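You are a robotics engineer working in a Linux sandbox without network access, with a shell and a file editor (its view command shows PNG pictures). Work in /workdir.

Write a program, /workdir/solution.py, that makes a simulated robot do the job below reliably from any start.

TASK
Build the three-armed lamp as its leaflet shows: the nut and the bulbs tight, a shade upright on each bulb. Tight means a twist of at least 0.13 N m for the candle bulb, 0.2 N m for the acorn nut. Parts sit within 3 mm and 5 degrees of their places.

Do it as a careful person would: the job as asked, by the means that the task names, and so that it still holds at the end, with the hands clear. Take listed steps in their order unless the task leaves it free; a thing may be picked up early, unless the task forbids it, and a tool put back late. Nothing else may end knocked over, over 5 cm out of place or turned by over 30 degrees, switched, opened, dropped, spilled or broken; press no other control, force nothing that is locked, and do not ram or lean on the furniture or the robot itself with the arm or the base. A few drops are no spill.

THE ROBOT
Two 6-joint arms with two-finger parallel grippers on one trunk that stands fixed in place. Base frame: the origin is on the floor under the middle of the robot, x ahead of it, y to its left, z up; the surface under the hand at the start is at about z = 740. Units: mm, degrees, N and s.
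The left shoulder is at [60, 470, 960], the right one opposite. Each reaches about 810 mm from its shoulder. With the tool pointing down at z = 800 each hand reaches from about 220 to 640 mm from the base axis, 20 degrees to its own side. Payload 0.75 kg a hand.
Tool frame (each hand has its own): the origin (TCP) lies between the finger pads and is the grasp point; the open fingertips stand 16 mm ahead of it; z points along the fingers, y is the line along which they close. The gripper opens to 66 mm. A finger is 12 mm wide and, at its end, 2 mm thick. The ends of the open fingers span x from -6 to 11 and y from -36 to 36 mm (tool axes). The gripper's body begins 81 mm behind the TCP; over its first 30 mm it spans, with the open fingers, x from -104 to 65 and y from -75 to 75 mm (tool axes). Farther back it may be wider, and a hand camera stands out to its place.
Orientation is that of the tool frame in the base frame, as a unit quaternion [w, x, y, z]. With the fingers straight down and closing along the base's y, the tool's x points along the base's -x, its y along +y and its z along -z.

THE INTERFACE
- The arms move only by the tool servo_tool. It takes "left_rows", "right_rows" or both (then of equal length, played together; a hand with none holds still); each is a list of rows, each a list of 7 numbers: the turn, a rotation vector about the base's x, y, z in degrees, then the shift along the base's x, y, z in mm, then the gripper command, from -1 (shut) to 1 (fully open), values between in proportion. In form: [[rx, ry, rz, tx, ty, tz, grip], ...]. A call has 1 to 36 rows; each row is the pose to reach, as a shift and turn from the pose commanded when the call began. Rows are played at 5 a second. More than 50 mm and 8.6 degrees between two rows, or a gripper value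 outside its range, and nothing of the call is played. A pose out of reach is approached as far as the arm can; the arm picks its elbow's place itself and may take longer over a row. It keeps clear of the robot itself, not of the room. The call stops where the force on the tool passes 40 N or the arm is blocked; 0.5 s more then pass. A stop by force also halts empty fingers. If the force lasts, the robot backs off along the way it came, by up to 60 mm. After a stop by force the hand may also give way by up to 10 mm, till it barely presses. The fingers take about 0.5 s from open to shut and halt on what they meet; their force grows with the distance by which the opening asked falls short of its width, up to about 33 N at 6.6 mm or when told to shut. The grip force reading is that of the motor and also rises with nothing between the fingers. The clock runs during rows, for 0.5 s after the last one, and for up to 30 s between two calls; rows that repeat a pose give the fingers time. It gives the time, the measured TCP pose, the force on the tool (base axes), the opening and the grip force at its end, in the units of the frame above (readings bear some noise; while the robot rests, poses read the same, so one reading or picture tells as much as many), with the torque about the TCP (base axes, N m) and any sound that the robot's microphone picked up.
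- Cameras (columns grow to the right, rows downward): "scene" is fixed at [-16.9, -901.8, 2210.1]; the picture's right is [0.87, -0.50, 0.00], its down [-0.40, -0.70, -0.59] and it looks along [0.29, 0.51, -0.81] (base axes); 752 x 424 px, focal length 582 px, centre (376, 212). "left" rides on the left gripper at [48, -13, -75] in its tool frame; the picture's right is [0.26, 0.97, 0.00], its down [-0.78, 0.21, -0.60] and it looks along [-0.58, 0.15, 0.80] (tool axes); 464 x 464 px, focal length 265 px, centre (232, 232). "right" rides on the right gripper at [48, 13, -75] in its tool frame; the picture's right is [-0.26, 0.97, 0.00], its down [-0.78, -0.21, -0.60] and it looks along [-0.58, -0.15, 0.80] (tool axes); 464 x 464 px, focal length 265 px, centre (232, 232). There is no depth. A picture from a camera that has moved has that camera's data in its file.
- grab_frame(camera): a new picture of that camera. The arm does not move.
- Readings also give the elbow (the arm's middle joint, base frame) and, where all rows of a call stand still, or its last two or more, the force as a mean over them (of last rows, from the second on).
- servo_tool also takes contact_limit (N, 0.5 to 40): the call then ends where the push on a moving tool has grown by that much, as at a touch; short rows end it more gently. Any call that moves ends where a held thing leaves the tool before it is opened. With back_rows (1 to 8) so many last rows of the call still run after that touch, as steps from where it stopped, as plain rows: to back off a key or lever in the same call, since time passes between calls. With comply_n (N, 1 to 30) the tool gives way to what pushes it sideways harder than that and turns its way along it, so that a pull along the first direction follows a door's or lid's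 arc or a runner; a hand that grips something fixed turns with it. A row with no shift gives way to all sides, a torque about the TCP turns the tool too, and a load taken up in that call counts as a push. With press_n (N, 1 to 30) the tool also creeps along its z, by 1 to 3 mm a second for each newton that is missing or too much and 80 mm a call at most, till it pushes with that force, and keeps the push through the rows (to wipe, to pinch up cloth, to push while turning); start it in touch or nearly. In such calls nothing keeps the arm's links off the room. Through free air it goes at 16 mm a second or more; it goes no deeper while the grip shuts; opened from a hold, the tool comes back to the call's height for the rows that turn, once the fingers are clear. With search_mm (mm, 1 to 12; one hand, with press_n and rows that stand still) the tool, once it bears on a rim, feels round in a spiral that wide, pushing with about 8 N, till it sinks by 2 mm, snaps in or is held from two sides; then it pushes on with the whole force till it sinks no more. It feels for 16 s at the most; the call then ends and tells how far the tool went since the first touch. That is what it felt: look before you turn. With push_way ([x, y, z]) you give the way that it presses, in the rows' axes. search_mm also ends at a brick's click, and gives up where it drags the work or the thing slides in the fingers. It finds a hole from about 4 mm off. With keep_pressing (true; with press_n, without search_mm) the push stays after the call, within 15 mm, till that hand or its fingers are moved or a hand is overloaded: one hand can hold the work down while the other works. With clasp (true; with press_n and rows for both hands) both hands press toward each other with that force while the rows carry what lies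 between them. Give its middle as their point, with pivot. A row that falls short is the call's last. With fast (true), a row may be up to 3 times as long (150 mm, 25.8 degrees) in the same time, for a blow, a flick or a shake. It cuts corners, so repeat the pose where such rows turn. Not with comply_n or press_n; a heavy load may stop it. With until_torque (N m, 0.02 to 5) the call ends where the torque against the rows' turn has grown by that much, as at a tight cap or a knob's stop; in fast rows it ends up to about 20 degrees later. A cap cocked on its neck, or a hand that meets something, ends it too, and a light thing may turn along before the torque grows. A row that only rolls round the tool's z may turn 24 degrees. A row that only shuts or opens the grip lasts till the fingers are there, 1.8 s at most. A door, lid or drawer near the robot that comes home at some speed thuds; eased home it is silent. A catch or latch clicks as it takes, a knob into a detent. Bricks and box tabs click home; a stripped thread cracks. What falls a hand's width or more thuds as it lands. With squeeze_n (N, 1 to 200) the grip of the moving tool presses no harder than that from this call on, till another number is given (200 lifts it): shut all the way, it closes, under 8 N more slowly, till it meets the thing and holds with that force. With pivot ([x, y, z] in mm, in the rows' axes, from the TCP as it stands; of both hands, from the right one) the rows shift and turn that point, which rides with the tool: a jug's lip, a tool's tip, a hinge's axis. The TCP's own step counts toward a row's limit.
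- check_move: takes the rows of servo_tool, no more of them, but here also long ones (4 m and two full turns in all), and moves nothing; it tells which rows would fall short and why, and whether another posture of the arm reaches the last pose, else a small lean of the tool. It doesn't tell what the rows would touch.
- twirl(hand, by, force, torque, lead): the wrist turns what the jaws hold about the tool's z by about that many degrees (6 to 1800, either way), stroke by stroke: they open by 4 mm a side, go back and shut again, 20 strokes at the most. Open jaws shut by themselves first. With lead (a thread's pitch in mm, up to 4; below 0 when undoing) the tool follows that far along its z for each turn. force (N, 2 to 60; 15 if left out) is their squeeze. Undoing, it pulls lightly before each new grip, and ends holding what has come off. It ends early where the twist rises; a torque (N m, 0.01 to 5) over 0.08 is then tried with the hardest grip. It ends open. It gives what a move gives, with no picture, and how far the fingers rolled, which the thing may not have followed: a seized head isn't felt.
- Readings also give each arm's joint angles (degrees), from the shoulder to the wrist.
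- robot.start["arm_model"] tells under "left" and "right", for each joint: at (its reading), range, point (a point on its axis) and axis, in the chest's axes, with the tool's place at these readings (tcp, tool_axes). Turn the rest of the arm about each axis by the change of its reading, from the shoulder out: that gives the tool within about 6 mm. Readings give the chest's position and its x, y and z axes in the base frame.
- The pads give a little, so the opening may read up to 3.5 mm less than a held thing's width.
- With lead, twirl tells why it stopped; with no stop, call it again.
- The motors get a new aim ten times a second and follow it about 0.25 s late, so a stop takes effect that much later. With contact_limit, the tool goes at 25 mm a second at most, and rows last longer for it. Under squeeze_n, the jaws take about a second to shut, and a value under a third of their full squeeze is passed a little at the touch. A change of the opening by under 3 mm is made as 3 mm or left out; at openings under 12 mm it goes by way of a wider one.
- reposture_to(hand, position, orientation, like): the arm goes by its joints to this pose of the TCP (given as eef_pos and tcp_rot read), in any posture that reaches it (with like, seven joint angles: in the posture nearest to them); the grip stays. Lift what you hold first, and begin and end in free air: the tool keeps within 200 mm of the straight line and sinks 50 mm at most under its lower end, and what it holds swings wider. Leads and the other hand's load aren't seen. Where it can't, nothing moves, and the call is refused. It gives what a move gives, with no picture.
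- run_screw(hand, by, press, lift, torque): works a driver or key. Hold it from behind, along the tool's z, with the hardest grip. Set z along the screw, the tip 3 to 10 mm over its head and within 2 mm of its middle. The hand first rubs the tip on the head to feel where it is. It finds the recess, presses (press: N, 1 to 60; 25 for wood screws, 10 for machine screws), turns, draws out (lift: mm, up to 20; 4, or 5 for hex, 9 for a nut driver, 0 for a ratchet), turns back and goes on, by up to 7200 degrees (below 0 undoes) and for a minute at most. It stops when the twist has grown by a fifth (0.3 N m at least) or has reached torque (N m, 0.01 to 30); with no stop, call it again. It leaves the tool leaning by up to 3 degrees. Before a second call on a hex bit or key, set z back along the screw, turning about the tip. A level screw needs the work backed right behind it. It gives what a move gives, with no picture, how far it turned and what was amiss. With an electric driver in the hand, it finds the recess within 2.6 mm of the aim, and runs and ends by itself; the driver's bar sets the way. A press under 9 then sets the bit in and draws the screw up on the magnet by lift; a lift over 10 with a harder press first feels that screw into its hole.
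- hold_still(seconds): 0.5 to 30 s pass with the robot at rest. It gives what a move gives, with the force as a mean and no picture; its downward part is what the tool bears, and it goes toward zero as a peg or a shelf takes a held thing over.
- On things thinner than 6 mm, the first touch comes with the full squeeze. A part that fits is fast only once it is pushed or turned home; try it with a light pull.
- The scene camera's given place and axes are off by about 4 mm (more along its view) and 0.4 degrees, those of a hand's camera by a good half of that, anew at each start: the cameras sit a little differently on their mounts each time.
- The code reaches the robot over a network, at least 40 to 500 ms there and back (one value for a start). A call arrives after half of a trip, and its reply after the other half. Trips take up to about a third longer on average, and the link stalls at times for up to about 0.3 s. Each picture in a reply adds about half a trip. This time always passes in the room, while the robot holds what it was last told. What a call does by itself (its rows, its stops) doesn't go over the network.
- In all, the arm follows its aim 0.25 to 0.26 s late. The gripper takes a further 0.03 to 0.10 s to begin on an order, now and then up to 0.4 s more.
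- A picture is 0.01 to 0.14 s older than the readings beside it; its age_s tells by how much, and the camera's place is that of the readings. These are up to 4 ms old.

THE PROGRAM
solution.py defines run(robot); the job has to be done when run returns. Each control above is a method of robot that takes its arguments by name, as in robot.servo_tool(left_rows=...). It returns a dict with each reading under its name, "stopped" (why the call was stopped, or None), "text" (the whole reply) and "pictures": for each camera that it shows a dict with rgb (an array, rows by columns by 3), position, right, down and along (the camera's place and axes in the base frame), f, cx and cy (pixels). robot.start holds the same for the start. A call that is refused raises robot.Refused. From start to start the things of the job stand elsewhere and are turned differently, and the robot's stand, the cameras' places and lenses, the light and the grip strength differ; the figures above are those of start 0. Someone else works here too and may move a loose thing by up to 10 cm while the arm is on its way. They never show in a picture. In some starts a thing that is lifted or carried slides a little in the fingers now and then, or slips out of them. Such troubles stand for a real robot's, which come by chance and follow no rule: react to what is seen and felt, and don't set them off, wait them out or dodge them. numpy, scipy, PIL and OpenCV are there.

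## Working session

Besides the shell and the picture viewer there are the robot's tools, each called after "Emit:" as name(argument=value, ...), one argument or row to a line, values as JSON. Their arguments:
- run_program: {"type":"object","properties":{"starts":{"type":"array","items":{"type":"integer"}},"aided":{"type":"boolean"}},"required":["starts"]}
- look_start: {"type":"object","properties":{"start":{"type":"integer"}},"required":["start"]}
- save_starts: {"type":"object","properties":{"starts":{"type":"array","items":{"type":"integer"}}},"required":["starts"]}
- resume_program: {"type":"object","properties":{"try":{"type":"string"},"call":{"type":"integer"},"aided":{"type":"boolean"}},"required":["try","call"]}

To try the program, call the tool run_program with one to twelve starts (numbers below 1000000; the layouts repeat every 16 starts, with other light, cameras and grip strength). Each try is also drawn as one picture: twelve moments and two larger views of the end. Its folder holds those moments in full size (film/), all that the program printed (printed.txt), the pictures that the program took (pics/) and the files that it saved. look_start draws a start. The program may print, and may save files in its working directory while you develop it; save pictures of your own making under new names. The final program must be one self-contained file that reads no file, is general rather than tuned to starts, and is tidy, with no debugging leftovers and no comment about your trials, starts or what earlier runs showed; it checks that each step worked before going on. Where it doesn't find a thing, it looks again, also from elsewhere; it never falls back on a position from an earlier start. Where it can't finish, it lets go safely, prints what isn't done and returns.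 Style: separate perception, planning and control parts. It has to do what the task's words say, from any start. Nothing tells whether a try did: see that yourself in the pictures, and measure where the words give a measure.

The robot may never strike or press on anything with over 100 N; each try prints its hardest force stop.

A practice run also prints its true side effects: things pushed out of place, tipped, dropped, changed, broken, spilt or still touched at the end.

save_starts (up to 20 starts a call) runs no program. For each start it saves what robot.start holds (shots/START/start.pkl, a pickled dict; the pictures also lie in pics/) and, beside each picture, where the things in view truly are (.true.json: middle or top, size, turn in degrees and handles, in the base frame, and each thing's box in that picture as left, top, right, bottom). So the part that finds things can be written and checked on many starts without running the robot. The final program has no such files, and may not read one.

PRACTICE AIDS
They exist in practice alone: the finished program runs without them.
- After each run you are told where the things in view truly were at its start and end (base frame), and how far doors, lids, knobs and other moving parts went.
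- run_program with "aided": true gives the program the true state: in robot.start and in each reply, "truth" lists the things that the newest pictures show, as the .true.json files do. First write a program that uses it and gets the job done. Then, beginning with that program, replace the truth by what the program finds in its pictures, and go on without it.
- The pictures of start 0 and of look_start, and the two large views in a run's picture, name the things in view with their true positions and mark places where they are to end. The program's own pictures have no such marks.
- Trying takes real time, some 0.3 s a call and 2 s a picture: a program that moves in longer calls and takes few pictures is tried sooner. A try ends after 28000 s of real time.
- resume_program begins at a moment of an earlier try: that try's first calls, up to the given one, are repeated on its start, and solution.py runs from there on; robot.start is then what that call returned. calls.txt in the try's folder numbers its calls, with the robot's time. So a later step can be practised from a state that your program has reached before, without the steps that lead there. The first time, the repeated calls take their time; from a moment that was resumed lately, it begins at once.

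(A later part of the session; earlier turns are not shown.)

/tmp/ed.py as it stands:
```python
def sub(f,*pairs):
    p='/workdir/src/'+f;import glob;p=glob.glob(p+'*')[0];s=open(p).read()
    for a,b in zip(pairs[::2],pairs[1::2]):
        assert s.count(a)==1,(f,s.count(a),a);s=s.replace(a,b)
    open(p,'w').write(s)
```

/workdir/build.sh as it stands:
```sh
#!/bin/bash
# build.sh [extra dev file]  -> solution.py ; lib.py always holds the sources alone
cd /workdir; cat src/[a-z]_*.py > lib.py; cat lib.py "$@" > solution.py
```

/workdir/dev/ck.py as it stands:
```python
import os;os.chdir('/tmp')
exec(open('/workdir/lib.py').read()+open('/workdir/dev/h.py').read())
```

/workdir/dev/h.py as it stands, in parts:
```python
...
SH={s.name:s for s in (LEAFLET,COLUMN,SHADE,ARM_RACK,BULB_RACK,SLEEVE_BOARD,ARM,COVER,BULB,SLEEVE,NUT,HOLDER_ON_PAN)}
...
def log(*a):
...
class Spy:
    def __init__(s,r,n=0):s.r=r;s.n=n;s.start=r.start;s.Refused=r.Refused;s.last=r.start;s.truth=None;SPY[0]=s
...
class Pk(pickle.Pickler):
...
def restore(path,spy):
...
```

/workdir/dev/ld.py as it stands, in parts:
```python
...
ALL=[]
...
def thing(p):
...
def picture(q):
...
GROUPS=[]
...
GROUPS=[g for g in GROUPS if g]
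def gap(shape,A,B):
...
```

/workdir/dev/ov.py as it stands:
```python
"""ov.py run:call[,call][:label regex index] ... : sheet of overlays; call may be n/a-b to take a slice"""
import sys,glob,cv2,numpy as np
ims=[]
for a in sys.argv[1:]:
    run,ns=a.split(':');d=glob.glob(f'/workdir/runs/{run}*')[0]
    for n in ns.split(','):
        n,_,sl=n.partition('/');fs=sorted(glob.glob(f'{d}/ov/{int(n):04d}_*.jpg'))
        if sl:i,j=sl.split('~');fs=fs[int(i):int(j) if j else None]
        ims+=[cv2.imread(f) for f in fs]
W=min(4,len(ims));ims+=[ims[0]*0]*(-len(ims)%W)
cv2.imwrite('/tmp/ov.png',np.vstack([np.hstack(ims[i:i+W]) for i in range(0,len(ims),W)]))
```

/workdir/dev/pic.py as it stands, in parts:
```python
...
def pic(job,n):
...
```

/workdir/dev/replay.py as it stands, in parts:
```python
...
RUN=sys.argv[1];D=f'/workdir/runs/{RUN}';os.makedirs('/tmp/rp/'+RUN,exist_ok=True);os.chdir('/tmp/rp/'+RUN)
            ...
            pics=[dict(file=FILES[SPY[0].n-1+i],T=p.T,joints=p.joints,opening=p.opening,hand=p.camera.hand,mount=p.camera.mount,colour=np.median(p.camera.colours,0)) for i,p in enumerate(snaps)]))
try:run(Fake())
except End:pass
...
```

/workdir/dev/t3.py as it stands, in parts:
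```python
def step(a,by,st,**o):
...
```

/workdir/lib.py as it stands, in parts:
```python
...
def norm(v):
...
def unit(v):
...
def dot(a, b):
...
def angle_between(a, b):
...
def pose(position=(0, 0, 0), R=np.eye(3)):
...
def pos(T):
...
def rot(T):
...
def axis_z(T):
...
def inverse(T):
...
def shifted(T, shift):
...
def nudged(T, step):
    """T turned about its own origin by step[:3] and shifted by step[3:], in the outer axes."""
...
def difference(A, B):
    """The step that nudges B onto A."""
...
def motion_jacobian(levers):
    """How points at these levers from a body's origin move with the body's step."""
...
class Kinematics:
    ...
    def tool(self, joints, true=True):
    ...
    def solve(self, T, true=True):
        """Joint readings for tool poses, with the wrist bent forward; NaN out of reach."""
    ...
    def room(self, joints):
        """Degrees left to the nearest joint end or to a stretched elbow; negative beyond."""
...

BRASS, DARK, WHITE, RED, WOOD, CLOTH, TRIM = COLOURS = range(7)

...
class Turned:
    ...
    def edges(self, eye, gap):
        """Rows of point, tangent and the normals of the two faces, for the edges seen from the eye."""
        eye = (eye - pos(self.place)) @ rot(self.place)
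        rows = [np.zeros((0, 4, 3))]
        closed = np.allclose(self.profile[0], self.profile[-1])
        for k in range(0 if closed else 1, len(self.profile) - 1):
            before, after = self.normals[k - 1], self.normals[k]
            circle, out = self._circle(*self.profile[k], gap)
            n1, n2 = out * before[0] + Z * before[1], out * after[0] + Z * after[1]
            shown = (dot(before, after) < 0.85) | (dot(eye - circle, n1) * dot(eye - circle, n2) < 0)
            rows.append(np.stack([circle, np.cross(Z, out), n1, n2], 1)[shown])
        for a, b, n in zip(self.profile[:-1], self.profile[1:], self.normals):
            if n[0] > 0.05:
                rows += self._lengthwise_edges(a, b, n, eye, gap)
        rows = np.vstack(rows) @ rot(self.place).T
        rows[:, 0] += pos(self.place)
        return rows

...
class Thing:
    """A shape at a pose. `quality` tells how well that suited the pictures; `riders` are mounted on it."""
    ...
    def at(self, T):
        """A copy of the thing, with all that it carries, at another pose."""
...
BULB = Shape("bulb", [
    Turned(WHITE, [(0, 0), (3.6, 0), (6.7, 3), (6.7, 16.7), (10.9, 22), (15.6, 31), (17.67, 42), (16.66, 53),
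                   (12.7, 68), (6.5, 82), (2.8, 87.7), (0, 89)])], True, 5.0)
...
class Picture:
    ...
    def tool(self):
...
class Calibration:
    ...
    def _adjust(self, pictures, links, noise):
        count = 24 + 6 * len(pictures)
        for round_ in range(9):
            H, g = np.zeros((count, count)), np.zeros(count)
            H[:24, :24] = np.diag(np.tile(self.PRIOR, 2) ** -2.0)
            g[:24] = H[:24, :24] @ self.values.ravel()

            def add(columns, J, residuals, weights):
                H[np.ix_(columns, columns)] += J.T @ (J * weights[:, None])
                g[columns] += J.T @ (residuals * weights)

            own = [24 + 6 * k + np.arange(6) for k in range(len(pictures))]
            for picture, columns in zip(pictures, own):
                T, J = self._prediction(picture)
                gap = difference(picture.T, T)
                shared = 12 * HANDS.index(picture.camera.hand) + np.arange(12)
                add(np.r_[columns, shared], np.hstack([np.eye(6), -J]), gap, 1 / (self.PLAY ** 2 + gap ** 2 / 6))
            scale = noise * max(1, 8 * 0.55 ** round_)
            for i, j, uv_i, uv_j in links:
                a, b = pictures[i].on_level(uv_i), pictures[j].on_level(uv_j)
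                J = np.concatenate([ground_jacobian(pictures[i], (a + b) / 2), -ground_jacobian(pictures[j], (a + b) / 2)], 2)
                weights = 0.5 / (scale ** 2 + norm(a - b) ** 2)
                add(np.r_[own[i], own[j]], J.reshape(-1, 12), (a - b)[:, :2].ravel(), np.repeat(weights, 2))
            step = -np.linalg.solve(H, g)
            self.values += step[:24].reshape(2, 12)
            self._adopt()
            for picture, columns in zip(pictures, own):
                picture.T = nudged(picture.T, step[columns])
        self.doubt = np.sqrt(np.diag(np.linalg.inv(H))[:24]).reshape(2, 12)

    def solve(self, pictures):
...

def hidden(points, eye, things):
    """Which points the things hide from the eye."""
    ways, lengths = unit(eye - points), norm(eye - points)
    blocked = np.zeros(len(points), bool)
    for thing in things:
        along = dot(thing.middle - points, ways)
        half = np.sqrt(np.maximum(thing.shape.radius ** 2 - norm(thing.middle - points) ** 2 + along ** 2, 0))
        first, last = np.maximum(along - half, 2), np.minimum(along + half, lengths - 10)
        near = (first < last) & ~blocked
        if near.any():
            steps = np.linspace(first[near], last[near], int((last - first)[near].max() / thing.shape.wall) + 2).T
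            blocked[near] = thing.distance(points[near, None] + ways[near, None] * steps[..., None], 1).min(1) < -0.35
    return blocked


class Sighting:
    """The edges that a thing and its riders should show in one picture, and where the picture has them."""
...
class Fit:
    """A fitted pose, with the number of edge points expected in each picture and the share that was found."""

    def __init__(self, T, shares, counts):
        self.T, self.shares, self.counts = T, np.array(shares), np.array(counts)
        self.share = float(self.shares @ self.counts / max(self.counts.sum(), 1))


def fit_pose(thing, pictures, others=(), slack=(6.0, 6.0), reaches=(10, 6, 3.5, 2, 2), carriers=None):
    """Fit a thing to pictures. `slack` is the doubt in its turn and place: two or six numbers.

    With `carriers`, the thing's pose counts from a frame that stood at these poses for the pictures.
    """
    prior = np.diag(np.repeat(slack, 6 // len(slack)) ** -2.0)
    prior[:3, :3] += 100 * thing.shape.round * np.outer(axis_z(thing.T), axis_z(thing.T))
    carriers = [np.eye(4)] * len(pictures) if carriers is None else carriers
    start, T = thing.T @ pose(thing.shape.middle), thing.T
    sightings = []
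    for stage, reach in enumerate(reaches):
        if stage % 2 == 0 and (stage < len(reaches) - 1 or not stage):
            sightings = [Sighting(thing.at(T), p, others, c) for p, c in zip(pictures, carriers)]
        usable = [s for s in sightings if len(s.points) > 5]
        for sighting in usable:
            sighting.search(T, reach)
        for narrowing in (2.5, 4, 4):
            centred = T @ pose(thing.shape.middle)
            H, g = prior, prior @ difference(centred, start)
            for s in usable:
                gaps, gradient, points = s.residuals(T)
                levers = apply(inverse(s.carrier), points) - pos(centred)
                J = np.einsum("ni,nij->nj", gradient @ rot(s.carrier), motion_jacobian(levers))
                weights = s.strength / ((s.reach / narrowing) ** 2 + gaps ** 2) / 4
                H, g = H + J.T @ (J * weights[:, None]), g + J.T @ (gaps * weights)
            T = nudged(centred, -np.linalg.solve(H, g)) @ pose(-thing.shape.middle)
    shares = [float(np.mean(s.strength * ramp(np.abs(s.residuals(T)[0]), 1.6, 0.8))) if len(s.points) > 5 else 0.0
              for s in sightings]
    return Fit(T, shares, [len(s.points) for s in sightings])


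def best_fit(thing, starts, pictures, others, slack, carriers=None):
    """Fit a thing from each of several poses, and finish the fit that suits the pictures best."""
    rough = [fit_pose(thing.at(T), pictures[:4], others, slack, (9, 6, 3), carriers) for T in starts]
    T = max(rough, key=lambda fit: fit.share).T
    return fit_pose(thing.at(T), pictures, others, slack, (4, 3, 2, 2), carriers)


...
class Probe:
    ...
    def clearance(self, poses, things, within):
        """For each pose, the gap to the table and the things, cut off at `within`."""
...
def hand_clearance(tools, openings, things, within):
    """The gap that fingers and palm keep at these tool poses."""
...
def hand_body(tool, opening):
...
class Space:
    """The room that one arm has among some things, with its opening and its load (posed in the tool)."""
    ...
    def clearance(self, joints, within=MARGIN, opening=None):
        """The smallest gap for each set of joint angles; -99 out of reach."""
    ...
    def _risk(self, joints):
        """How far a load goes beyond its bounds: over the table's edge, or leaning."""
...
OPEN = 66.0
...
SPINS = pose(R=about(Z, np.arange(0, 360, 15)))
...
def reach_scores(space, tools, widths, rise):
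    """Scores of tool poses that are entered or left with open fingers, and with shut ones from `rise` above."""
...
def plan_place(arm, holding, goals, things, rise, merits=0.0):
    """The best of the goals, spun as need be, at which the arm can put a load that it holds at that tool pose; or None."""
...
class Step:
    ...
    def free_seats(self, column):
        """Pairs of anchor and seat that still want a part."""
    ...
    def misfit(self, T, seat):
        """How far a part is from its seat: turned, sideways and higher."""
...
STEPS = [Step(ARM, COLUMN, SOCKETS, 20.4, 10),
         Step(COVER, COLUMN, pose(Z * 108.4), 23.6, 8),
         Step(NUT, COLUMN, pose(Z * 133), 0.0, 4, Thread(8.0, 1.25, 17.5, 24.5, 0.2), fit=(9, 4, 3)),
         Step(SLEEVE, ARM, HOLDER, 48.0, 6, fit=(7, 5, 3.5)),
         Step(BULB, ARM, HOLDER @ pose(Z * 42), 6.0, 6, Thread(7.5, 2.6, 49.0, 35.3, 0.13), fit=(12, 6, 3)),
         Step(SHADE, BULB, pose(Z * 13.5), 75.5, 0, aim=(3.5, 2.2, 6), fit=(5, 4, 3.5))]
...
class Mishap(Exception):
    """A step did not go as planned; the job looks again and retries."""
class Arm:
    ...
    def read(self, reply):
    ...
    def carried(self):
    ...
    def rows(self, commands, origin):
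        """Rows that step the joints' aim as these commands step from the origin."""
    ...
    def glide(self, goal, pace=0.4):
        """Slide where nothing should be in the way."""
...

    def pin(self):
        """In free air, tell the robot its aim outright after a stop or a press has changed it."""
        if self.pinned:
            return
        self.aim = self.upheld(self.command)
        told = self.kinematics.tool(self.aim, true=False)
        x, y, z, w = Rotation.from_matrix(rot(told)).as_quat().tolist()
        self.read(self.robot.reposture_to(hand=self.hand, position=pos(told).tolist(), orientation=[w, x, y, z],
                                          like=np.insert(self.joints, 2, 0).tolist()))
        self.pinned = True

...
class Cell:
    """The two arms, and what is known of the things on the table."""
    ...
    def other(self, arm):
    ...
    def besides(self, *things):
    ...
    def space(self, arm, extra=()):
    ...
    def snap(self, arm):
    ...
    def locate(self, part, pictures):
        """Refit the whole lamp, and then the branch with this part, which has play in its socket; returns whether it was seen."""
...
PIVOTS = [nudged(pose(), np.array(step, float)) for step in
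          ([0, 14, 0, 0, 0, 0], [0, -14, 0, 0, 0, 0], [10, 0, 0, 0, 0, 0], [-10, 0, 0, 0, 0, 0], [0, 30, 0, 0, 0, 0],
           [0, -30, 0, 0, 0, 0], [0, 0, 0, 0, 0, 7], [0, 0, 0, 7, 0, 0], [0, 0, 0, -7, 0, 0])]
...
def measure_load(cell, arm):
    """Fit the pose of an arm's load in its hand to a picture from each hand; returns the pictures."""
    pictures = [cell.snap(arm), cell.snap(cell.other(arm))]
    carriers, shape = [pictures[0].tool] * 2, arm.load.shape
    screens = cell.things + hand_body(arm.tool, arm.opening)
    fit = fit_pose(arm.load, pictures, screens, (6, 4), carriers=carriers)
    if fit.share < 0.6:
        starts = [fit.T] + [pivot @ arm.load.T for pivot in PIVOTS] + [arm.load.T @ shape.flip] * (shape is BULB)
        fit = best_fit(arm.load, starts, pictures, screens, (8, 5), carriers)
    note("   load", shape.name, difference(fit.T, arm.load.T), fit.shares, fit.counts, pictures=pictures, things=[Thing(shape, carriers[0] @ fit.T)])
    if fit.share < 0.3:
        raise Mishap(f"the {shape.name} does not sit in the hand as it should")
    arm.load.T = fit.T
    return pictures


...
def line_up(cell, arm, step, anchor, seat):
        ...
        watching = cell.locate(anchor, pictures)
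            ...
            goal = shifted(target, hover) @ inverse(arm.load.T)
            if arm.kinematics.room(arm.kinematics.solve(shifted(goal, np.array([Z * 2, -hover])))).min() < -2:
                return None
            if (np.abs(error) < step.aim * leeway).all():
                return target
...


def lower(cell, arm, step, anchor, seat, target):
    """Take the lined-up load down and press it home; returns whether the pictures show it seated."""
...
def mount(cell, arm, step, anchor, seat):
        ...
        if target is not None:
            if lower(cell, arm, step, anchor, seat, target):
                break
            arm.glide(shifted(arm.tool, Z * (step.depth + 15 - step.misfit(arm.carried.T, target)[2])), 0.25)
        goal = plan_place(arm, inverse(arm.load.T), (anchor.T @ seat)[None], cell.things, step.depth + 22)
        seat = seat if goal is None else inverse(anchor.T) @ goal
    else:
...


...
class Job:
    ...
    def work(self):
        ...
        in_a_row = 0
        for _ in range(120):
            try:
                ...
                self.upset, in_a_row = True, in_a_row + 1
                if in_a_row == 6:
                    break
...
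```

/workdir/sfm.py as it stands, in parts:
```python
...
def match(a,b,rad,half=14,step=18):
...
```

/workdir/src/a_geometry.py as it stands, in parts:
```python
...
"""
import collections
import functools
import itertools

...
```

```bash
cd /workdir && cat > /tmp/p.py <<'EOF'
exec(open('/tmp/ed.py').read())
sub('e_', '''    def __init__(self, T, shares, counts):
        self.T, self.shares, self.counts = T, np.array(shares), np.array(counts)
''','''    def __init__(self, T, shift, shares, counts):
        self.T, self.shift, self.shares, self.counts = T, shift, np.array(shares), np.array(counts)
''',
'''reaches=(10, 6, 3.5, 2, 2), carriers=None):
    """Fit a thing to pictures. `slack` is the doubt in its turn and place: two or six numbers.

    With `carriers`, the thing's pose counts from a frame that stood at these poses for the pictures.
    """
    prior = np.diag(np.repeat(slack, 6 // len(slack)) ** -2.0)
''','''reaches=(10, 6, 3.5, 2, 2), held=False):
    """Fit a thing to pictures. `slack` is the doubt in its turn and place: two or six numbers.

    A `held` thing is posed in the hand that took the first picture; the fit also tells by what shift that hand is off.
    """
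    prior = np.diag(np.append(np.repeat(slack, 6 // len(slack)), [HAND_DOUBT] * 3) ** -2.0)
''',
'''    carriers = [np.eye(4)] * len(pictures) if carriers is None else carriers
    start, T = thing.T @ pose(thing.shape.middle), thing.T
    sightings = []
''','''    carrier = pictures[0].tool if held else np.eye(4)
    start, T, shift = thing.T @ pose(thing.shape.middle), thing.T, np.zeros(3)
    sightings = []
''',
'''            sightings = [Sighting(thing.at(T), p, others, c) for p, c in zip(pictures, carriers)]
''','''            sightings = [Sighting(thing.at(T), p, others, shifted(carrier, shift * (k > 0))) for k, p in enumerate(pictures)]
''',
'''            H, g = prior, prior @ difference(centred, start)
''','''            H, g = prior, prior @ np.append(difference(centred, start), shift)
''',
'''                J = np.einsum("ni,nij->nj", gradient @ rot(s.carrier), motion_jacobian(levers))
''','''                J = np.einsum("ni,nij->nj", gradient @ rot(s.carrier), motion_jacobian(levers))
                J = np.hstack([J, gradient * (held and s is not sightings[0])])
''',
'''            T = nudged(centred, -np.linalg.solve(H, g)) @ pose(-thing.shape.middle)
''','''            step = -np.linalg.solve(H, g)
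            T, shift = nudged(centred, step[:6]) @ pose(-thing.shape.middle), shift + step[6:]
            for s in sightings[1:]:
                s.carrier = shifted(carrier, shift)
''',
'''    return Fit(T, shares, [len''','''    return Fit(T, shift, shares, [len''',
'''def best_fit(thing, starts, pictures, others, slack, carriers=None):''','''def best_fit(thing, starts, pictures, others, slack, held=False):''',
'''(9, 6, 3), carriers) for T''','''(9, 6, 3), held) for T''',
'''(4, 3, 2, 2), carriers)''','''(4, 3, 2, 2), held)''',
'''def hidden(points, eye, things):''','''HAND_DOUBT = 2.0


def hidden(points, eye, things):''')
sub('b_','''            rows.append(np.stack([circle, np.cross(Z, out), n1, n2], 1)[shown])
''','''            if CULL and max(abs(before[1]), abs(after[1])) > 0.99 and abs(eye[2] - circle[0, 2]) < 0.12 * norm(eye):
                shown &= (before[0] + after[0] > 0) & (dot(eye - circle, out) > 0)  # of a face seen edge-on, the near rim
            rows.append(np.stack([circle, np.cross(Z, out), n1, n2], 1)[shown])
''','''BRASS, DARK, WHITE''','''CULL = True
BRASS, DARK, WHITE''')
EOF
python /tmp/p.py && ./build.sh dev/h.py && cat > /tmp/bm.py <<'EOF'
import sys
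exec(open('/workdir/dev/ld.py').read())
def measure(shape,T0,pics,screens):
    load=Thing(shape,T0)
    fit=fit_pose(load,pics,screens,(6,4),held=True)
    if fit.share<0.6:
        starts=[fit.T]+[p@T0 for p in PIVOTS]+[T0@shape.flip]*(shape is BULB)
        fit=best_fit(load,starts,pics,screens,(8,5),True)
    return fit
VAR=eval(sys.argv[2]);
for sh in sys.argv[1].split(','):
    G=[(k,g) for k,g in enumerate(GROUPS) if g[0]['shape']==sh and k!=163 and len(g)>1]
    P={k:[([picture(q) for q in d['pics']],[thing(t) for t in d['things']]+hand_body(d['tool'],d['opening'])) for d in g] for k,g in G}
    for var in VAR:
        exec(var);J=[];S=[];bad=[];SHF=[];W=[]
        for k,g in G:
            T=g[0]['T0'];j=[];w=[]
            for pics,screens in P[k]:
                f=measure(SH[sh],T,pics,screens);j.append(gap(sh,T,f.T));T=f.T;S.append(f.shares);SHF.append(norm(f.shift))
                w.append(pos(f.T)+rot(pics[0].tool).T@f.shift)
            J+=j[1:];W+=list(norm(np.diff(w,axis=0)))
            if any(a>4 or b>4 for a,b in j[1:]):bad.append(f'{k}:'+' '.join(f'{a:.0f}/{b:.0f}' for a,b in j))
        print(sh,var,'jumps p50/90',np.percentile(J,[50,90],axis=0).T.round(1).tolist(),'foot',np.percentile(W,[50,90]).round(1),'shares',np.mean(S,0),np.percentile(S,10,axis=0),'shift',np.percentile(SHF,[50,90]),bad,flush=True)
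EOF
export OMP_NUM_THREADS=1; V="['HAND_DOUBT=0.01;CULL=False','HAND_DOUBT=0.01;CULL=True','HAND_DOUBT=1;CULL=True','HAND_DOUBT=2;CULL=True']"; (timeout 560 python /tmp/bm.py nut "$V" > /tmp/a 2>&1 &  timeout 560 python /tmp/bm.py bulb "$V" >/tmp/b 2>&1; wait); cat /tmp/a /tmp/b
```

```text
nut HAND_DOUBT=0.01;CULL=False jumps p50/90 [[1.4, 5.2], [0.6, 2.1]] foot [0.6 2.1] shares [0.69 0.6 ] [0.55 0.43] shift [0. 0.] ['4:2/2 4/3 0/1', '129:12/3 4/5 5/3 4/2 5/2 12/4', '176:10/2 0/2 1/2 8/2 9/2 1/2', '177:2/3 3/2 9/2 1/1']
nut HAND_DOUBT=0.01;CULL=True jumps p50/90 [[0.9, 2.6], [0.4, 1.7]] foot [0.4 1.7] shares [0.7  0.61] [0.57 0.45] shift [0. 0.] ['4:2/2 4/3 0/1', '176:4/1 2/1 1/0 1/0 3/2 7/5']
nut HAND_DOUBT=1;CULL=True jumps p50/90 [[0.9, 2.1], [0.7, 1.9]] foot [0.7 1.5] shares [0.75 0.65] [0.62 0.51] shift [0.99 1.64] ['4:3/2 4/3 1/1', '129:26/6 6/5 1/2 7/1 1/1 2/2']
nut HAND_DOUBT=2;CULL=True jumps p50/90 [[0.6, 2.3], [0.5, 1.4]] foot [1.  1.9] shares [0.8  0.68] [0.65 0.51] shift [2.25 3.78] []
bulb HAND_DOUBT=0.01;CULL=False jumps p50/90 [[0.6, 4.7], [0.8, 4.0]] foot [0.8 4. ] shares [0.54 0.66] [0.41 0.49] shift [0. 0.] ['9:8/7 5/6 5/3 2/3', '10:10/6 7/9 6/5 6/4', '114:4/3 5/2 1/0 2/0', '134:5/4 3/4 6/6 4/2 3/4 6/6']
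bulb HAND_DOUBT=0.01;CULL=True jumps p50/90 [[0.6, 4.7], [0.8, 4.0]] foot [0.8 4. ] shares [0.54 0.66] [0.41 0.49] shift [0. 0.] ['9:8/7 5/6 5/3 2/3', '10:10/6 7/9 6/5 6/4', '114:4/3 5/2 1/0 2/0', '134:5/4 3/4 6/6 4/2 3/4 6/6']
bulb HAND_DOUBT=1;CULL=True jumps p50/90 [[0.3, 1.4], [0.5, 1.8]] foot [0.6 1.8] shares [0.62 0.76] [0.52 0.61] shift [1.28 2.44] ['9:1/1 6/5 5/8 1/1']
bulb HAND_DOUBT=2;CULL=True jumps p50/90 [[0.3, 1.2], [0.6, 2.0]] foot [0.6 1.8] shares [0.63 0.77] [0.53 0.63] shift [1.69 3.92] ['9:1/1 6/5 5/8 1/1']
```

```bash
cd /workdir && cat > /tmp/bm2.py <<'EOF'
import sys
exec(open('/workdir/dev/ld.py').read())
note=lambda *a,**k:None
def measure(shape,T0,pics,screens):
    load=Thing(shape,T0)
    fit=fit_pose(load,pics,screens,(6,4),held=True)
    if fit.share<0.6:
        starts=[fit.T]+[p@T0 for p in PIVOTS]+[T0@shape.flip]*(shape is BULB)
        fit=best_fit(load,starts,pics,screens,(8,5),True)
    return fit
VAR=eval(sys.argv[2]);
for sh in sys.argv[1].split(','):
    D=[d for k,d in enumerate(ALL) if d['shape']==sh and d['caller']=='lower' and not(k+1<len(ALL) and ALL[k+1]['source']==d['source'] and ALL[k+1]['n']-d['n']<12)]
    step=[s for s in STEPS if s.shape is SH[sh]][0]
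    P=[[picture(q) for q in d['pics']] for d in D]
    for var in VAR:
        exec(var);E=[];A=[]
        for d,pics in zip(D,P):
            pics[0].T=d['pics'][0]['T'];things=[thing(t) for t in d['things']];hand=hand_body(d['tool'],d['opening'])
            f=measure(SH[sh],d['T0'],pics,things+hand);pics[0].T=shifted(pics[0].T,f.shift);W=pics[0].tool@f.T
            c=Cell.__new__(Cell);c.things=things;c.arms=[types.SimpleNamespace(body=hand+[Thing(SH[sh],W)])]
            byT={t.T.tobytes():t for t in things}
            for t in things:t.riders=[byT[r.T.tobytes()] for r in t.riders]
            anchor,seat=min(step.free_seats(c.column),key=lambda p:norm(pos(p[0].T@p[1])-pos(W)))
            c.locate(anchor,pics);E.append(step.misfit(W,anchor.T@seat));A.append(dot(f.shift,unit(pos(W)-pos(pics[1].T))))
        E=np.array(E);print(sh,len(D),var,'lateral p50/80/max',np.percentile(E[:,1],[50,80,100]).round(1),'turn',np.percentile(E[:,0],[50,90]).round(1),'height',E[:,2].mean().round(1),E[:,2].std().round(1),'along',np.mean(A).round(1),np.std(A).round(1),flush=True)
EOF
export OMP_NUM_THREADS=1; V="['HAND_DOUBT=0.01','HAND_DOUBT=0.5','HAND_DOUBT=1','HAND_DOUBT=2']"; (timeout 570 python /tmp/bm2.py nut,arm,cover "$V" > /tmp/a 2>&1 &  timeout 570 python /tmp/bm2.py bulb,sleeve,shade "$V" >/tmp/b 2>&1; wait); cat /tmp/a /tmp/b
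```

```text
nut 14 HAND_DOUBT=0.01 lateral p50/80/max [1.1 1.4 2. ] turn [2.1 3.5] height -0.7 0.5 along -0.0 0.0
nut 14 HAND_DOUBT=0.5 lateral p50/80/max [1.  1.5 2. ] turn [1.7 3.3] height -0.6 0.5 along -0.1 0.1
nut 14 HAND_DOUBT=1 lateral p50/80/max [0.8 1.3 2. ] turn [1.8 2.5] height -0.7 0.5 along -0.4 0.2
nut 14 HAND_DOUBT=2 lateral p50/80/max [1.1 1.5 2.1] turn [1.3 2.2] height -0.2 0.9 along -1.4 0.7
arm 37 HAND_DOUBT=0.01 lateral p50/80/max [0.6 1.2 2.8] turn [0.7 1.5] height 0.7 1.2 along 0.0 0.0
arm 37 HAND_DOUBT=0.5 lateral p50/80/max [0.7 1.2 2.9] turn [0.7 1.4] height 0.7 1.2 along 0.0 0.1
arm 37 HAND_DOUBT=1 lateral p50/80/max [0.6 1.  4.4] turn [0.8 1.3] height 0.6 1.2 along 0.1 0.3
arm 37 HAND_DOUBT=2 lateral p50/80/max [0.6 0.9 2.8] turn [0.8 1.3] height 0.6 1.2 along 0.1 0.7
cover 12 HAND_DOUBT=0.01 lateral p50/80/max [0.6 0.8 0.9] turn [0.8 2.1] height 0.6 0.6 along -0.0 0.0
cover 12 HAND_DOUBT=0.5 lateral p50/80/max [0.6 0.8 0.9] turn [0.7 1.6] height 0.7 0.5 along 0.0 0.1
cover 12 HAND_DOUBT=1 lateral p50/80/max [0.7 0.8 1.7] turn [0.5 1.3] height 0.8 0.4 along 0.1 0.3
cover 12 HAND_DOUBT=2 lateral p50/80/max [0.7 0.8 2. ] turn [0.5 1.2] height 0.8 0.5 along 0.2 0.8
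bulb 36 HAND_DOUBT=0.01 lateral p50/80/max [1.  1.9 3.8] turn [1.2 3.7] height -0.9 1.5 along -0.0 0.0
bulb 36 HAND_DOUBT=0.5 lateral p50/80/max [0.7 1.3 2.1] turn [0.9 2.7] height -1.2 1.0 along -0.1 0.3
bulb 36 HAND_DOUBT=1 lateral p50/80/max [0.7 1.2 1.9] turn [0.8 2.3] height -1.2 0.9 along -0.2 0.7
bulb 36 HAND_DOUBT=2 lateral p50/80/max [0.6 1.2 5.1] turn [0.7 2. ] height -1.4 0.9 along -0.3 1.5
sleeve 36 HAND_DOUBT=0.01 lateral p50/80/max [0.6 0.8 2. ] turn [0.7 1.4] height 0.7 1.0 along -0.0 0.0
sleeve 36 HAND_DOUBT=0.5 lateral p50/80/max [0.6 0.8 1.2] turn [0.6 1.2] height 0.6 1.0 along -0.0 0.1
sleeve 36 HAND_DOUBT=1 lateral p50/80/max [0.6 0.7 1.3] turn [0.6 1.3] height 0.6 0.9 along -0.1 0.4
sleeve 36 HAND_DOUBT=2 lateral p50/80/max [0.6 0.8 1.6] turn [0.6 1.3] height 0.7 0.8 along -0.3 0.8
shade 37 HAND_DOUBT=0.01 lateral p50/80/max [1.4 2.4 3.5] turn [1.1 3. ] height 1.4 1.3 along 0.0 0.0
shade 37 HAND_DOUBT=0.5 lateral p50/80/max [1.4 2.3 4.2] turn [1.1 2.8] height 1.3 1.0 along 0.2 0.4
shade 37 HAND_DOUBT=1 lateral p50/80/max [1.4 2.4 4.2] turn [1.1 3.4] height 1.4 1.1 along 0.5 0.9
shade 37 HAND_DOUBT=2 lateral p50/80/max [1.5 2.4 3.2] turn [1.2 3.4] height 1.4 1.2 along 1.0 1.6
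```

```bash
cd /workdir && cat > /tmp/p.py <<'EOF'
exec(open('/tmp/ed.py').read())
sub('e_', '''    carrier = pictures[0].tool if held else np.eye(4)
''','''    carrier = pictures[0].tool if held else np.eye(4)
    if held:
        sight = unit(pos(carrier) - pos(pictures[1].T))
        prior[6:, 6:] += ALONG * np.outer(sight, sight)  # a shift along the other camera's sight hardly shows
''','HAND_DOUBT = 2.0\n','HAND_DOUBT = 2.0\nALONG=1.3\n')
EOF
python /tmp/p.py; ./build.sh dev/h.py; export OMP_NUM_THREADS=1; V="['HAND_DOUBT=2;ALONG=0.6','HAND_DOUBT=2;ALONG=2']"; ( (timeout 570 python /tmp/bm2.py nut,arm,cover "$V";python /tmp/bm.py nut "$V") > /tmp/a 2>&1 &  (timeout 570 python /tmp/bm2.py bulb,sleeve,shade "$V"; python /tmp/bm.py bulb "$V") >/tmp/b 2>&1; wait); cat /tmp/a /tmp/b
```

```text
nut 14 HAND_DOUBT=2;ALONG=0.6 lateral p50/80/max [1.  1.1 1.5] turn [1.3 2.5] height -0.7 0.5 along -0.4 0.3
nut 14 HAND_DOUBT=2;ALONG=2 lateral p50/80/max [1.  1.1 1.5] turn [1.3 2.6] height -0.8 0.5 along -0.1 0.2
arm 37 HAND_DOUBT=2;ALONG=0.6 lateral p50/80/max [0.6 1.  4.4] turn [0.8 1.6] height 0.6 1.2 along 0.1 0.4
arm 37 HAND_DOUBT=2;ALONG=2 lateral p50/80/max [0.6 1.2 4.4] turn [0.8 1.5] height 0.6 1.2 along 0.1 0.2
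cover 12 HAND_DOUBT=2;ALONG=0.6 lateral p50/80/max [0.7 0.8 2.1] turn [0.5 1.1] height 0.8 0.5 along 0.1 0.3
cover 12 HAND_DOUBT=2;ALONG=2 lateral p50/80/max [0.7 0.9 2.2] turn [0.5 0.9] height 0.8 0.5 along 0.0 0.2
nut HAND_DOUBT=2;ALONG=0.6 jumps p50/90 [[0.8, 1.6], [0.5, 1.4]] foot [0.8 1.6] shares [0.79 0.66] [0.65 0.53] shift [1.64 3.27] []
nut HAND_DOUBT=2;ALONG=2 jumps p50/90 [[0.8, 2.0], [0.4, 1.4]] foot [0.6 1.5] shares [0.79 0.65] [0.65 0.51] shift [1.61 3.01] []
bulb 36 HAND_DOUBT=2;ALONG=0.6 lateral p50/80/max [0.6 1.2 2.2] turn [0.8 2.1] height -1.2 0.9 along -0.1 0.9
bulb 36 HAND_DOUBT=2;ALONG=2 lateral p50/80/max [0.6 1.2 2.2] turn [0.8 2.2] height -1.2 0.9 along -0.1 0.5
sleeve 36 HAND_DOUBT=2;ALONG=0.6 lateral p50/80/max [0.6 0.7 1.8] turn [0.6 1.3] height 0.7 0.8 along -0.2 0.4
sleeve 36 HAND_DOUBT=2;ALONG=2 lateral p50/80/max [0.6 0.7 1.8] turn [0.6 1.3] height 0.7 0.8 along -0.1 0.2
shade 37 HAND_DOUBT=2;ALONG=0.6 lateral p50/80/max [1.4 2.5 4.4] turn [1.2 3.4] height 1.5 1.2 along 0.8 0.9
shade 37 HAND_DOUBT=2;ALONG=2 lateral p50/80/max [1.5 2.4 4.8] turn [1.2 3.4] height 1.5 1.1 along 0.6 0.6
bulb HAND_DOUBT=2;ALONG=0.6 jumps p50/90 [[0.4, 1.2], [0.6, 1.7]] foot [0.7 1.8] shares [0.62 0.76] [0.54 0.61] shift [1.41 2.75] ['9:1/1 6/5 5/8 1/1']
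bulb HAND_DOUBT=2;ALONG=2 jumps p50/90 [[0.5, 1.4], [0.6, 2.2]] foot [0.7 2. ] shares [0.62 0.75] [0.53 0.61] shift [1.29 2.17] ['9:1/1 6/5 5/8 0/0']
```

```bash
cd /workdir && cat > /tmp/p.py <<'EOF'
exec(open('/tmp/ed.py').read())
sub('e_', 'HAND_DOUBT = 2.0\nALONG=1.3\n\n\n','', '[HAND_DOUBT] * 3','[2.0] * 3','ALONG * np','0.8 * np')
sub('b_','CULL = True\n','','if CULL and ','if ')
sub('r_','''    """Fit the pose of an arm's load in its hand to a picture from each hand; returns the pictures."""
    pictures = [cell.snap(arm), cell.snap(cell.other(arm))]
    carriers, shape = [pictures[0].tool] * 2, arm.load.shape
    screens = cell.things + hand_body(arm.tool, arm.opening)
    fit = fit_pose(arm.load, pictures, screens, (6, 4), carriers=carriers)
''','''    """Fit the pose of an arm's load in its hand to a picture from each hand; returns the pictures, made to agree."""
    pictures, shape = [cell.snap(arm), cell.snap(cell.other(arm))], arm.load.shape
    screens = cell.things + hand_body(arm.tool, arm.opening)
    fit = fit_pose(arm.load, pictures, screens, (6, 4), held=True)
''','''(8, 5), carriers)
    note("   load", shape.name, difference(fit.T, arm.load.T), fit.shares, fit.counts, pictures=pictures, things=[Thing(shape, carriers[0] @ fit.T)])
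''','''(8, 5), held=True)
    pictures[0].T = shifted(pictures[0].T, fit.shift)
    note("   load", shape.name, difference(fit.T, arm.load.T), fit.shares, fit.counts, "shift", fit.shift, pictures=pictures, things=[Thing(shape, pictures[0].tool @ fit.T)])
''')
EOF
python /tmp/p.py; grep -n "carriers\|Fit(" src/*.py; sed -i 's|^try:run(Fake())|if len(sys.argv)>2:exec(open(sys.argv[2]).read())\ntry:run(Fake())|' dev/replay.py; cat > /tmp/hook.py <<'EOF'
_go=Cell.go
def go(cell,arm,goal,*further):
    q0=arm.joints.copy()
    try:return _go(cell,arm,goal,*further)
    except Mishap as m:
        with open(f'/tmp/go_{RUN[-3:]}_{SPY[0].n}.ck','wb') as f:Pk(f).dump((cell,arm,q0,goal,further))
        print(SPY[0].n,m);raise
Cell.go=go
EOF
export OMP_NUM_THREADS=1; (python dev/replay.py 026_start139 /tmp/hook.py > /tmp/a & python dev/replay.py 026_start143 /tmp/hook.py > /tmp/b; wait); cat /tmp/a /tmp/b | cut -c1-120
```

```text
src/e_fitting.py:119:    return Fit(T, shift, shares, [len(s.points) for s in sightings])
Trying again: the left arm was stopped: stopped in row 6 (left hand): the held thing left the tool; the commanded pose i
969 no way was found for the right arm
Trying again: no way was found for the right arm
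The lamp is built.
026_start139 66 1054 1054
Trying again: the arm is not where it should be
Trying again: the bulb could not be lined up
1095 no way was found for the right arm
Trying again: no way was found for the right arm
1136 the right arm cannot reach that far
Trying again: the right arm cannot reach that far
The lamp is built.
026_start143 68 1216 1216
```

```bash
cd /workdir && ./build.sh dev/h.py; cat > /tmp/c.py <<'EOF'
exec(open('/workdir/dev/ck.py').read())
import shutil
for f,run in (('/tmp/go_139_969.ck','026_start139'),('/tmp/go_143_1095.ck','026_start143'),('/tmp/go_143_1136.ck','026_start143')):
    shutil.copy(f'/workdir/runs/{run}/grain.pkl','/tmp/grain.pkl')
    cell,arm,q0,goal,further=restore(f,None);k=arm.kinematics;sp=cell.space(arm)
    print(f,'q0',q0,'goal',goal,'room',k.room(np.array([q0,goal,*further])),'clear',sp.clearance(np.array([q0,goal,*further])))
    print(' tool',pos(k.tool(q0)),pos(k.tool(goal)),'lean',angle_between(axis_z(k.tool(np.array([q0,goal]))),-Z),'load',pos(k.tool(q0)@arm.load.T),pos(k.tool(goal)@arm.load.T),'risk',sp._risk(np.array([q0,goal])),'other',cell.other(arm).joints)
    if not np.isnan(goal).any():
        L=np.linspace(q0,goal,12);print(' line',sp.clearance(L),sp._risk(L))
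    seat=[a.T@s for a,s in STEPS[-1].free_seats(cell.column)];G=np.array(seat)[:,None]@SPINS
    print(' scores',reach_scores(Space(k,cell.things,OPEN),G@inverse(arm.load.T),arm.opening,97.5).round(1))
    print(' room',k.room(k.solve(shifted(G,Z*97.5)@inverse(arm.load.T))).round(0))
EOF
python /tmp/c.py
```

```text
/tmp/go_139_969.ck q0 [  57.46   49.49   22.42  -21.61   69.55 -162.01] goal [ 51.1   48.59  22.84   1.    64.85 159.11] room [ 2.21  2.42 12.9  14.41 14.21] clear [22.   22.   11.2   0.67  0.5 ]
 tool [ 480.13   60.9  1063.89] [ 489.95   67.3  1065.91] lean [46.11 44.28] load [466.39  90.9  987.19] [467.91  79.73 986.34] risk [0. 0.] other [ 20.17 -25.32 124.68  -0.05  69.98 -61.77]
 line [22.   20.63 22.   22.   22.   22.   22.   22.   22.   20.21  7.34 22.  ] [ 0.    7.44 28.17 46.34 60.14 67.37 66.41 57.51 42.56 23.72  2.65  0.  ]
 scores [[-inf -inf -inf -inf -inf -inf -inf -inf -inf  1.8 -inf -inf -inf -inf -inf -inf -inf -inf -inf -inf -inf -inf -inf -inf]]
 room [[-99. -99. -99. -99. -99. -99. -99. -99.  -3.   2. -99. -99. -99. -99. -99. -99. -99. -99. -99. -99. -99. -99. -99. -99.]]
/tmp/go_143_1095.ck q0 [  73.93   48.82   25.3   -26.2    67.71 -172.76] goal [ 70.64  51.95  15.49 -14.27  69.78 166.09] room [ 2.24 -1.25  3.84  1.01  0.14] clear [22.   22.   11.2   0.67  0.31]
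 tool [ 327.64  152.35 1052.52] [ 333.19  158.91 1069.45] lean [44.99 44.45] load [309.39 173.36 971.93] [312.49 171.76 987.73] risk [0. 0.] other [ 20.28 -24.99 124.88   0.16  70.32 -89.88]
 line [22.   12.17 22.   22.   22.   22.   22.   22.   22.   21.1   6.27 22.  ] [ 0.    4.75 26.24 45.29 60.07 68.2  67.8  58.99 43.77 24.5   2.95  0.  ]
 scores [[-inf -inf -inf -inf -inf -inf -inf -inf -inf -inf -inf -inf -inf -inf -inf -inf -inf -inf -inf -inf -inf -inf -inf  -1.]]
 room [[-99. -99. -99. -99. -99. -99. -99. -99. -99. -99. -99. -99. -99. -99. -99. -99. -99. -99. -99. -99. -99. -99. -99.  -1.]]
/tmp/go_143_1136.ck q0 [ 69.12  46.54  27.06  -9.18  60.58 169.64] goal [nan nan nan nan nan nan] room [  4.53 -99.    -3.72  -0.54   0.41] clear [ 21.14 -99.   -99.     0.67   0.56]
 tool [ 334.91  163.39 1069.02] [nan nan nan] lean [46.35   nan] load [310.91 178.61 991.95] [nan nan nan] risk [ 0. nan] other [  5.74  26.87 105.04  74.8  107.82  71.14]
 scores [[-inf -inf -inf -inf -inf -inf -inf -inf -inf -inf -inf -inf -inf -inf -inf -inf -inf -inf -inf -inf -inf -inf -inf -inf]]
 room [[ -2. -99. -99. -99. -99. -99. -99. -99. -99. -99. -99. -99. -99. -99. -99. -99. -99. -99. -99. -99. -99. -99. -99. -99.]]
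```

```bash
cd /workdir && python dev/cl.py 026_start141 203 256 right | cut -c1-150 | grep -E "^(205|206|209|21[0-2]|22[569]|23[0-2]|25[03-6]) "; cat > /tmp/c.py <<'EOF'
import pickle,glob,numpy as np
np.set_printoptions(precision=1,suppress=True,linewidth=200)
R={}
for d in sorted(glob.glob('/workdir/runs/02[56]_*')):
    C=[c for c in pickle.load(open(d+'/calls.pkl','rb')) if c[1]!='grab_frame']
    for i,(n,k,kw,o) in enumerate(C[:-3]):
        if 'press_n' in kw:
            h='left' if 'left_rows' in kw else 'right';a,b=C[i+1],C[i+2]
            if h+'_rows' in a[2] and len(a[2][h+'_rows'])==2 and a[2][h+'_rows'][-1][6]>-1 and h+'_rows' in b[2]:
                p0,p1,p2=(np.array(x[h+'_eef_pos']) for x in (o,a[3],b[3]))
                R.setdefault((kw['press_n'],int(o[h+'_grip_width']>30)),[]).append([*(np.linalg.norm((p1-p0)[:2]),(p1-p0)[2]),np.linalg.norm(p2-p0),(p2-p0)[2],b[2][h+'_rows'][-1][5]])
for k,v in sorted(R.items()):print(k,len(v),'open: side,z | withdrawn, dz, asked dz',np.median(v,0),'worst',np.max(v,0)[0].round(1),np.min(v,0)[1:4])
EOF
python /tmp/c.py
```

```text
205 servo 13r[0.0 0.0 0.0 0.0 0.0 0.0 -1.0] press=10  p 376.0 -49.3 874.9 F -1 -2 11 Tz 0.02 j6 -70.6 w 13.3
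206 servo 13r[0.0 0.0 0.0 0.0 0.0 0.0 -1.0] press=10 searc=3 STOP p 381.2 -60.6 861.2 F -1 -1 1 Tz 0.02 j6 -70.9 w 13.3
209 servo 6r[0.8 -0.7 0.1 1.8 2.0 30.6 -1.0]  p 381.1 -60.4 879.6 F 0 0 -0 Tz 0.05 j6 -70.8 w 13.1
211 repos   p 381.8 -60.2 881.2 F 2 2 -1 Tz 0.03 j6 -70.7 w 13.1
212 servo 16r[-32.6 -16.4 3.3 -14.0 11.3 -12.3 -1.0]  p 370.6 -48.4 880.1 F -6 -9 1 Tz 0.09 j6 -62.1 w 13.1
225 servo 13r[0.0 0.0 0.0 0.0 0.0 0.0 -1.0] press=10  p 373.5 -51.6 846.6 F 0 0 11 Tz -0.01 j6 -58.5 w 13.3
226 servo 13r[0.0 0.0 0.0 0.0 0.0 0.0 -1.0] press=10 searc=3  p 372.8 -52.4 846.4 F 2 -10 9 Tz 0.02 j6 -58.1 w 13.3
229 servo 7r[1.0 -0.4 0.5 1.7 2.6 38.5 -1.0]  p 372.1 -51.8 858.4 F 5 -5 -1 Tz -0.08 j6 -59.9 w 13.3
231 repos   p 371.2 -49.4 862.1 F -1 1 -0 Tz -0.02 j6 -60.1 w 13.3
232 servo 4r[0.4 0.6 -0.7 2.0 -0.9 19.5 -1.0]  p 372.8 -49.5 876.9 F -0 0 1 Tz -0.01 j6 -61.5 w 13.3
250 servo 13r[0.0 0.0 0.0 0.0 0.0 0.0 -1.0] press=10 searc=3  p 371.9 -52.2 846.3 F 3 -16 10 Tz 0.11 j6 -57.7 w 13.1
253 servo 7r[1.0 -0.4 0.5 1.7 2.5 40.3 -1.0]  p 371.1 -51.4 855.7 F 10 0 -2 Tz -0.12 j6 -59.4 w 13.3
255 repos   p 371.6 -50.6 857.1 F 2 6 -0 Tz -0.02 j6 -59.5 w 13.3
256 servo 5r[0.7 0.1 0.2 -1.4 1.8 24.7 -1.0]  p 371.5 -48.6 878.7 F 0 -0 -0 Tz -0.01 j6 -61.1 w 13.3
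(2, 0) 25 open: side,z | withdrawn, dz, asked dz [ 0.8 -0.5 50.9 46.4 57.1] worst 3.0 [-4.5 45.9 28.7]
(2, 1) 18 open: side,z | withdrawn, dz, asked dz [ 1.1 -0.4 50.  48.4 59.6] worst 1.9 [-3.5 46.7 27.6]
(4, 0) 14 open: side,z | withdrawn, dz, asked dz [ 0.7 -3.2 51.3 15.3 27.5] worst 1.4 [-4.7 50.1 -8.9]
(6, 0) 37 open: side,z | withdrawn, dz, asked dz [ 1.1 -3.2 50.3 43.9 64.2] worst 2.9 [-13.1  41.4  15. ]
(6, 1) 34 open: side,z | withdrawn, dz, asked dz [ 0.5 -4.9 52.1  7.6 18.2] worst 2.8 [ -8.5  45.9 -20.5]
(8, 1) 12 open: side,z | withdrawn, dz, asked dz [ 0.9 -3.4 50.5 49.1 70. ] worst 2.1 [-7.4 45.2 42.7]
(10, 0) 36 open: side,z | withdrawn, dz, asked dz [ 0.6 -3.3 49.  48.6 68.8] worst 3.4 [-9.9 39.  33.5]
```

```bash
cd /workdir && cat > /tmp/p.py <<'EOF'
exec(open('/tmp/ed.py').read())
sub('m_','''    def pin(self):
        """In free air, tell the robot its aim outright after a stop or a press has changed it."""
''','''    def rise(self, height):
        """Take the tool straight up from where it has pressed; returns whether it came, and eases off if not."""
        self.pin()
        start = self.tool
        self.glide(shifted(start, Z * height), 0.25)
        came = self.pinned = self.tool[2, 3] - start[2, 3] > height / 2
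        self.pin()
        return came

    def pin(self):
        """Tell the robot its aim outright, where the arm stands, after a stop or a press has changed it."""
''')
sub('s_','''            if arm.kinematics.room(arm.kinematics.solve(shifted(goal, np.array([Z * 2, -hover])))).min() < -2:
                return None
''','''            tools = np.array([shifted(goal, Z * 2), shifted(goal, -hover), anchor.T @ seat @ inverse(arm.load.T)])
            if (arm.kinematics.room(arm.kinematics.solve(tools[:2])).min() < -2 or (error[:2] > [20, 30]).any()
                    or hand_clearance(tools[2:], arm.opening, cell.things, 3)[0] < -3):
                return None
''',
'''            if lower(cell, arm, step, anchor, seat, target):
                break
            arm.glide(shifted(arm.tool, Z * (step.depth + 15 - step.misfit(arm.carried.T, target)[2])), 0.25)
        goal = plan_place(arm, inverse(arm.load.T), (anchor.T @ seat)[None], cell.things, step.depth + 22)
        seat =''','''            with contextlib.suppress(Mishap):
                if lower(cell, arm, step, anchor, seat, target):
                    break
            if not arm.rise(max(step.depth + 18 - step.misfit(arm.carried.T, target)[2], 18)):
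                break  # its seat holds it fast
        goal = plan_place(arm, inverse(arm.load.T), (anchor.T @ seat)[None], cell.things, step.depth + 22)
        if goal is None and target is None:
            raise Mishap(f"the {step.shape.name} cannot go to its place as it sits in the hand")
        seat =''')
sub('a_','import collections\n','import collections\nimport contextlib\n')
sub('t_','for _ in range(120):','for _ in range(150):','in_a_row == 6','in_a_row == 9')
EOF
python /tmp/p.py; sed -n 1,30p src/a_geometry.py; sed -n '/^def find/,$p' src/f_finding.py; python dev/ov.py 026_start143:594 026_start147:794 
```

```text
"""Builds the three-armed lamp: arms, cover, nut, sleeves, bulbs and shades, in the leaflet's order.

The file runs from geometry and part models over perception, planning and control to the job.
Lengths are in mm, angles in degrees; a pose is a 4 x 4 matrix in the base frame.
"""
import collections
import contextlib
import functools
import itertools

import cv2
import numpy as np
from scipy import ndimage
from scipy.sparse.csgraph import dijkstra
from scipy.spatial import ConvexHull
from scipy.spatial.transform import Rotation

# ======================================================================================
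# Geometry
# ======================================================================================

X, Y, Z = np.eye(3)
TABLE_Z = 740.0
HANDS = ("left", "right")


def norm(v):
    return np.linalg.norm(v, axis=-1)


def find(shape, count, votes, pictures, known, hints=()):
    """Up to `count` things of a shape, other than the known ones. `hints` are things that may well be there."""
    if shape is ARM:
        rate, guesses = votes.scorer(ARM, 250), []
        for T, score in votes.guesses(HOLDER_ON_PAN, 6 + 5 * count):
            poses = T @ pose(R=about(Z, np.arange(0, 360, 8))) @ inverse(HOLDER)
            guesses.append(climb(poses[rate(poses).argmax()], ARM, rate, False))
    else:
        guesses = votes.guesses(shape, 4 + 5 * count)
    guesses += [(hint.T, 0.1) for hint in hints if hint.shape is shape]
    found = []
    for T, score in sorted(guesses, key=lambda pair: -pair[1]):
        sure = [thing for thing in found if is_sure(thing)]
        if score > 0.05 and len(sure) < count and all(overlap(Thing(shape, T), thing) < 0.2 for thing in sure):
            thing = verify(Thing(shape, T), pictures, known + sure)
            if all(overlap(thing, other) < 0.3 for other in known + sure):
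                found.append(thing)
    things = []
    for thing in sorted(found, key=lambda thing: -thing.quality):
        if thing.quality > 0.33 and len(things) < count and all(overlap(thing, other) < 0.3 for other in things):
            things.append(thing)
            votes.erase(thing)
    return things


STOCK = [{COLUMN: 1, SHADE: 3, ARM_RACK: 1, BULB_RACK: 1, SLEEVE_BOARD: 1}, {ARM: 3}, {COVER: 1, BULB: 3}, {SLEEVE: 3, NUT: 1}]


def lacking(group, things):
    """How many of each shape in a group of the stock are not among the things."""
    counts = {shape: count - sum(thing.shape is shape for thing in things) for shape, count in group.items()}
    return {shape: count for shape, count in counts.items() if count > 0}


def take_stock(pictures, backdrop, known, hints):
    """The known things and those of the rest that the pictures show, found from large to small."""
    known = list(known)
    for group in STOCK:
        if lacking(group, known):
            votes = Votes(pictures, backdrop, known)
            for shape, count in lacking(group, known).items():
                known += find(shape, count, votes, pictures, known, hints)
    return known
```

View /tmp/ov.png

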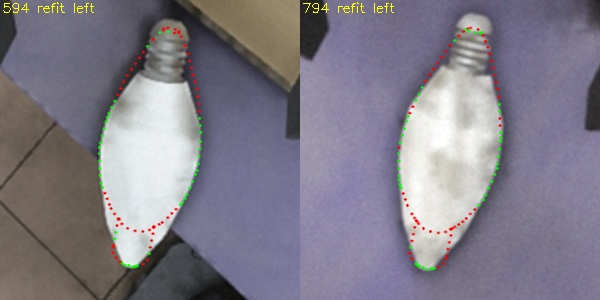

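```bash
cd /workdir && ./build.sh dev/h.py && cat > /tmp/c.py <<'EOF'
exec(open('/workdir/dev/pic.py').read())
import re
for d in sorted(glob.glob('/workdir/runs/02[56]_*')):
    run=d.split('/')[-1];L=open(d+'/log.txt').read().split('\n');out=[]
    for i,l in enumerate(L):
        m=re.match(r' *(\d+) fetch (bulb|cover) \[(.*?)\]',l)
        if m and 'refit '+m[2] in L[i+1]:
            job=load(run,int(m[1]));p=pic(job,int(L[i+1].split()[0]));mid=np.array(m[3].split(),float)
            t=min(job.cell.things,key=lambda t:norm(t.middle-mid));others=job.cell.besides(t)
            T=fit_pose(t,[p],others,(2,2,3,2,2,0.7),(6,4,2,2)).T
            f=[fit_pose(t.at(S),[p],others,(4,3)).share for S in (T,T@t.shape.flip)]
            out.append(f'{m[2][0]} {f[0]:.2f}/{f[1]:.2f}')
    print(run,out,flush=True)
EOF
python /tmp/c.py
```

```text
025_start129 ['c 0.86/0.79', 'c 0.93/0.82', 'b 0.85/0.50', 'b 0.79/0.38', 'b 0.88/0.42']
025_start130 ['c 0.84/0.78', 'b 0.85/0.46', 'b 0.83/0.48', 'b 0.78/0.46']
025_start131 ['c 0.85/0.77', 'b 0.82/0.48', 'b 0.93/0.43', 'b 0.86/0.42']
025_start132 ['c 0.84/0.78', 'b 0.82/0.47', 'b 0.85/0.44', 'b 0.88/0.45', 'c 0.86/0.78', 'c 0.91/0.85', 'b 0.82/0.44', 'b 0.88/0.42', 'b 0.84/0.44']
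025_start134 ['c 0.91/0.84', 'b 0.83/0.46', 'b 0.78/0.46', 'b 0.82/0.48']
025_start136 ['b 0.85/0.49', 'c 0.83/0.75', 'b 0.84/0.43', 'b 0.86/0.49', 'b 0.78/0.54']
026_start137 ['b 0.83/0.53', 'c 0.89/0.82', 'c 0.88/0.81', 'b 0.84/0.57', 'b 0.80/0.57', 'b 0.92/0.62']
026_start139 ['c 0.85/0.80', 'c 0.85/0.76', 'b 0.83/0.45', 'b 0.80/0.45', 'b 0.76/0.46', 'b 0.98/0.61']
026_start141 ['b 0.83/0.45', 'c 0.97/0.91', 'b 0.79/0.47', 'b 0.79/0.45', 'b 0.81/0.54', 'b 0.79/0.38', 'b 0.84/0.42']
026_start142 ['b 0.76/0.55', 'b 0.77/0.45', 'b 0.74/0.49', 'c 0.86/0.78', 'c 0.96/0.90', 'b 0.81/0.44', 'b 0.82/0.47', 'b 0.88/0.46']
026_start143 ['c 0.84/0.77', 'c 0.88/0.80', 'b 0.54/0.78', 'b 0.88/0.42', 'b 0.77/0.45', 'b 0.81/0.51']
026_start147 ['c 0.87/0.82', 'b 0.51/0.78', 'b 0.82/0.45', 'b 0.93/0.41', 'b 0.81/0.40']
```

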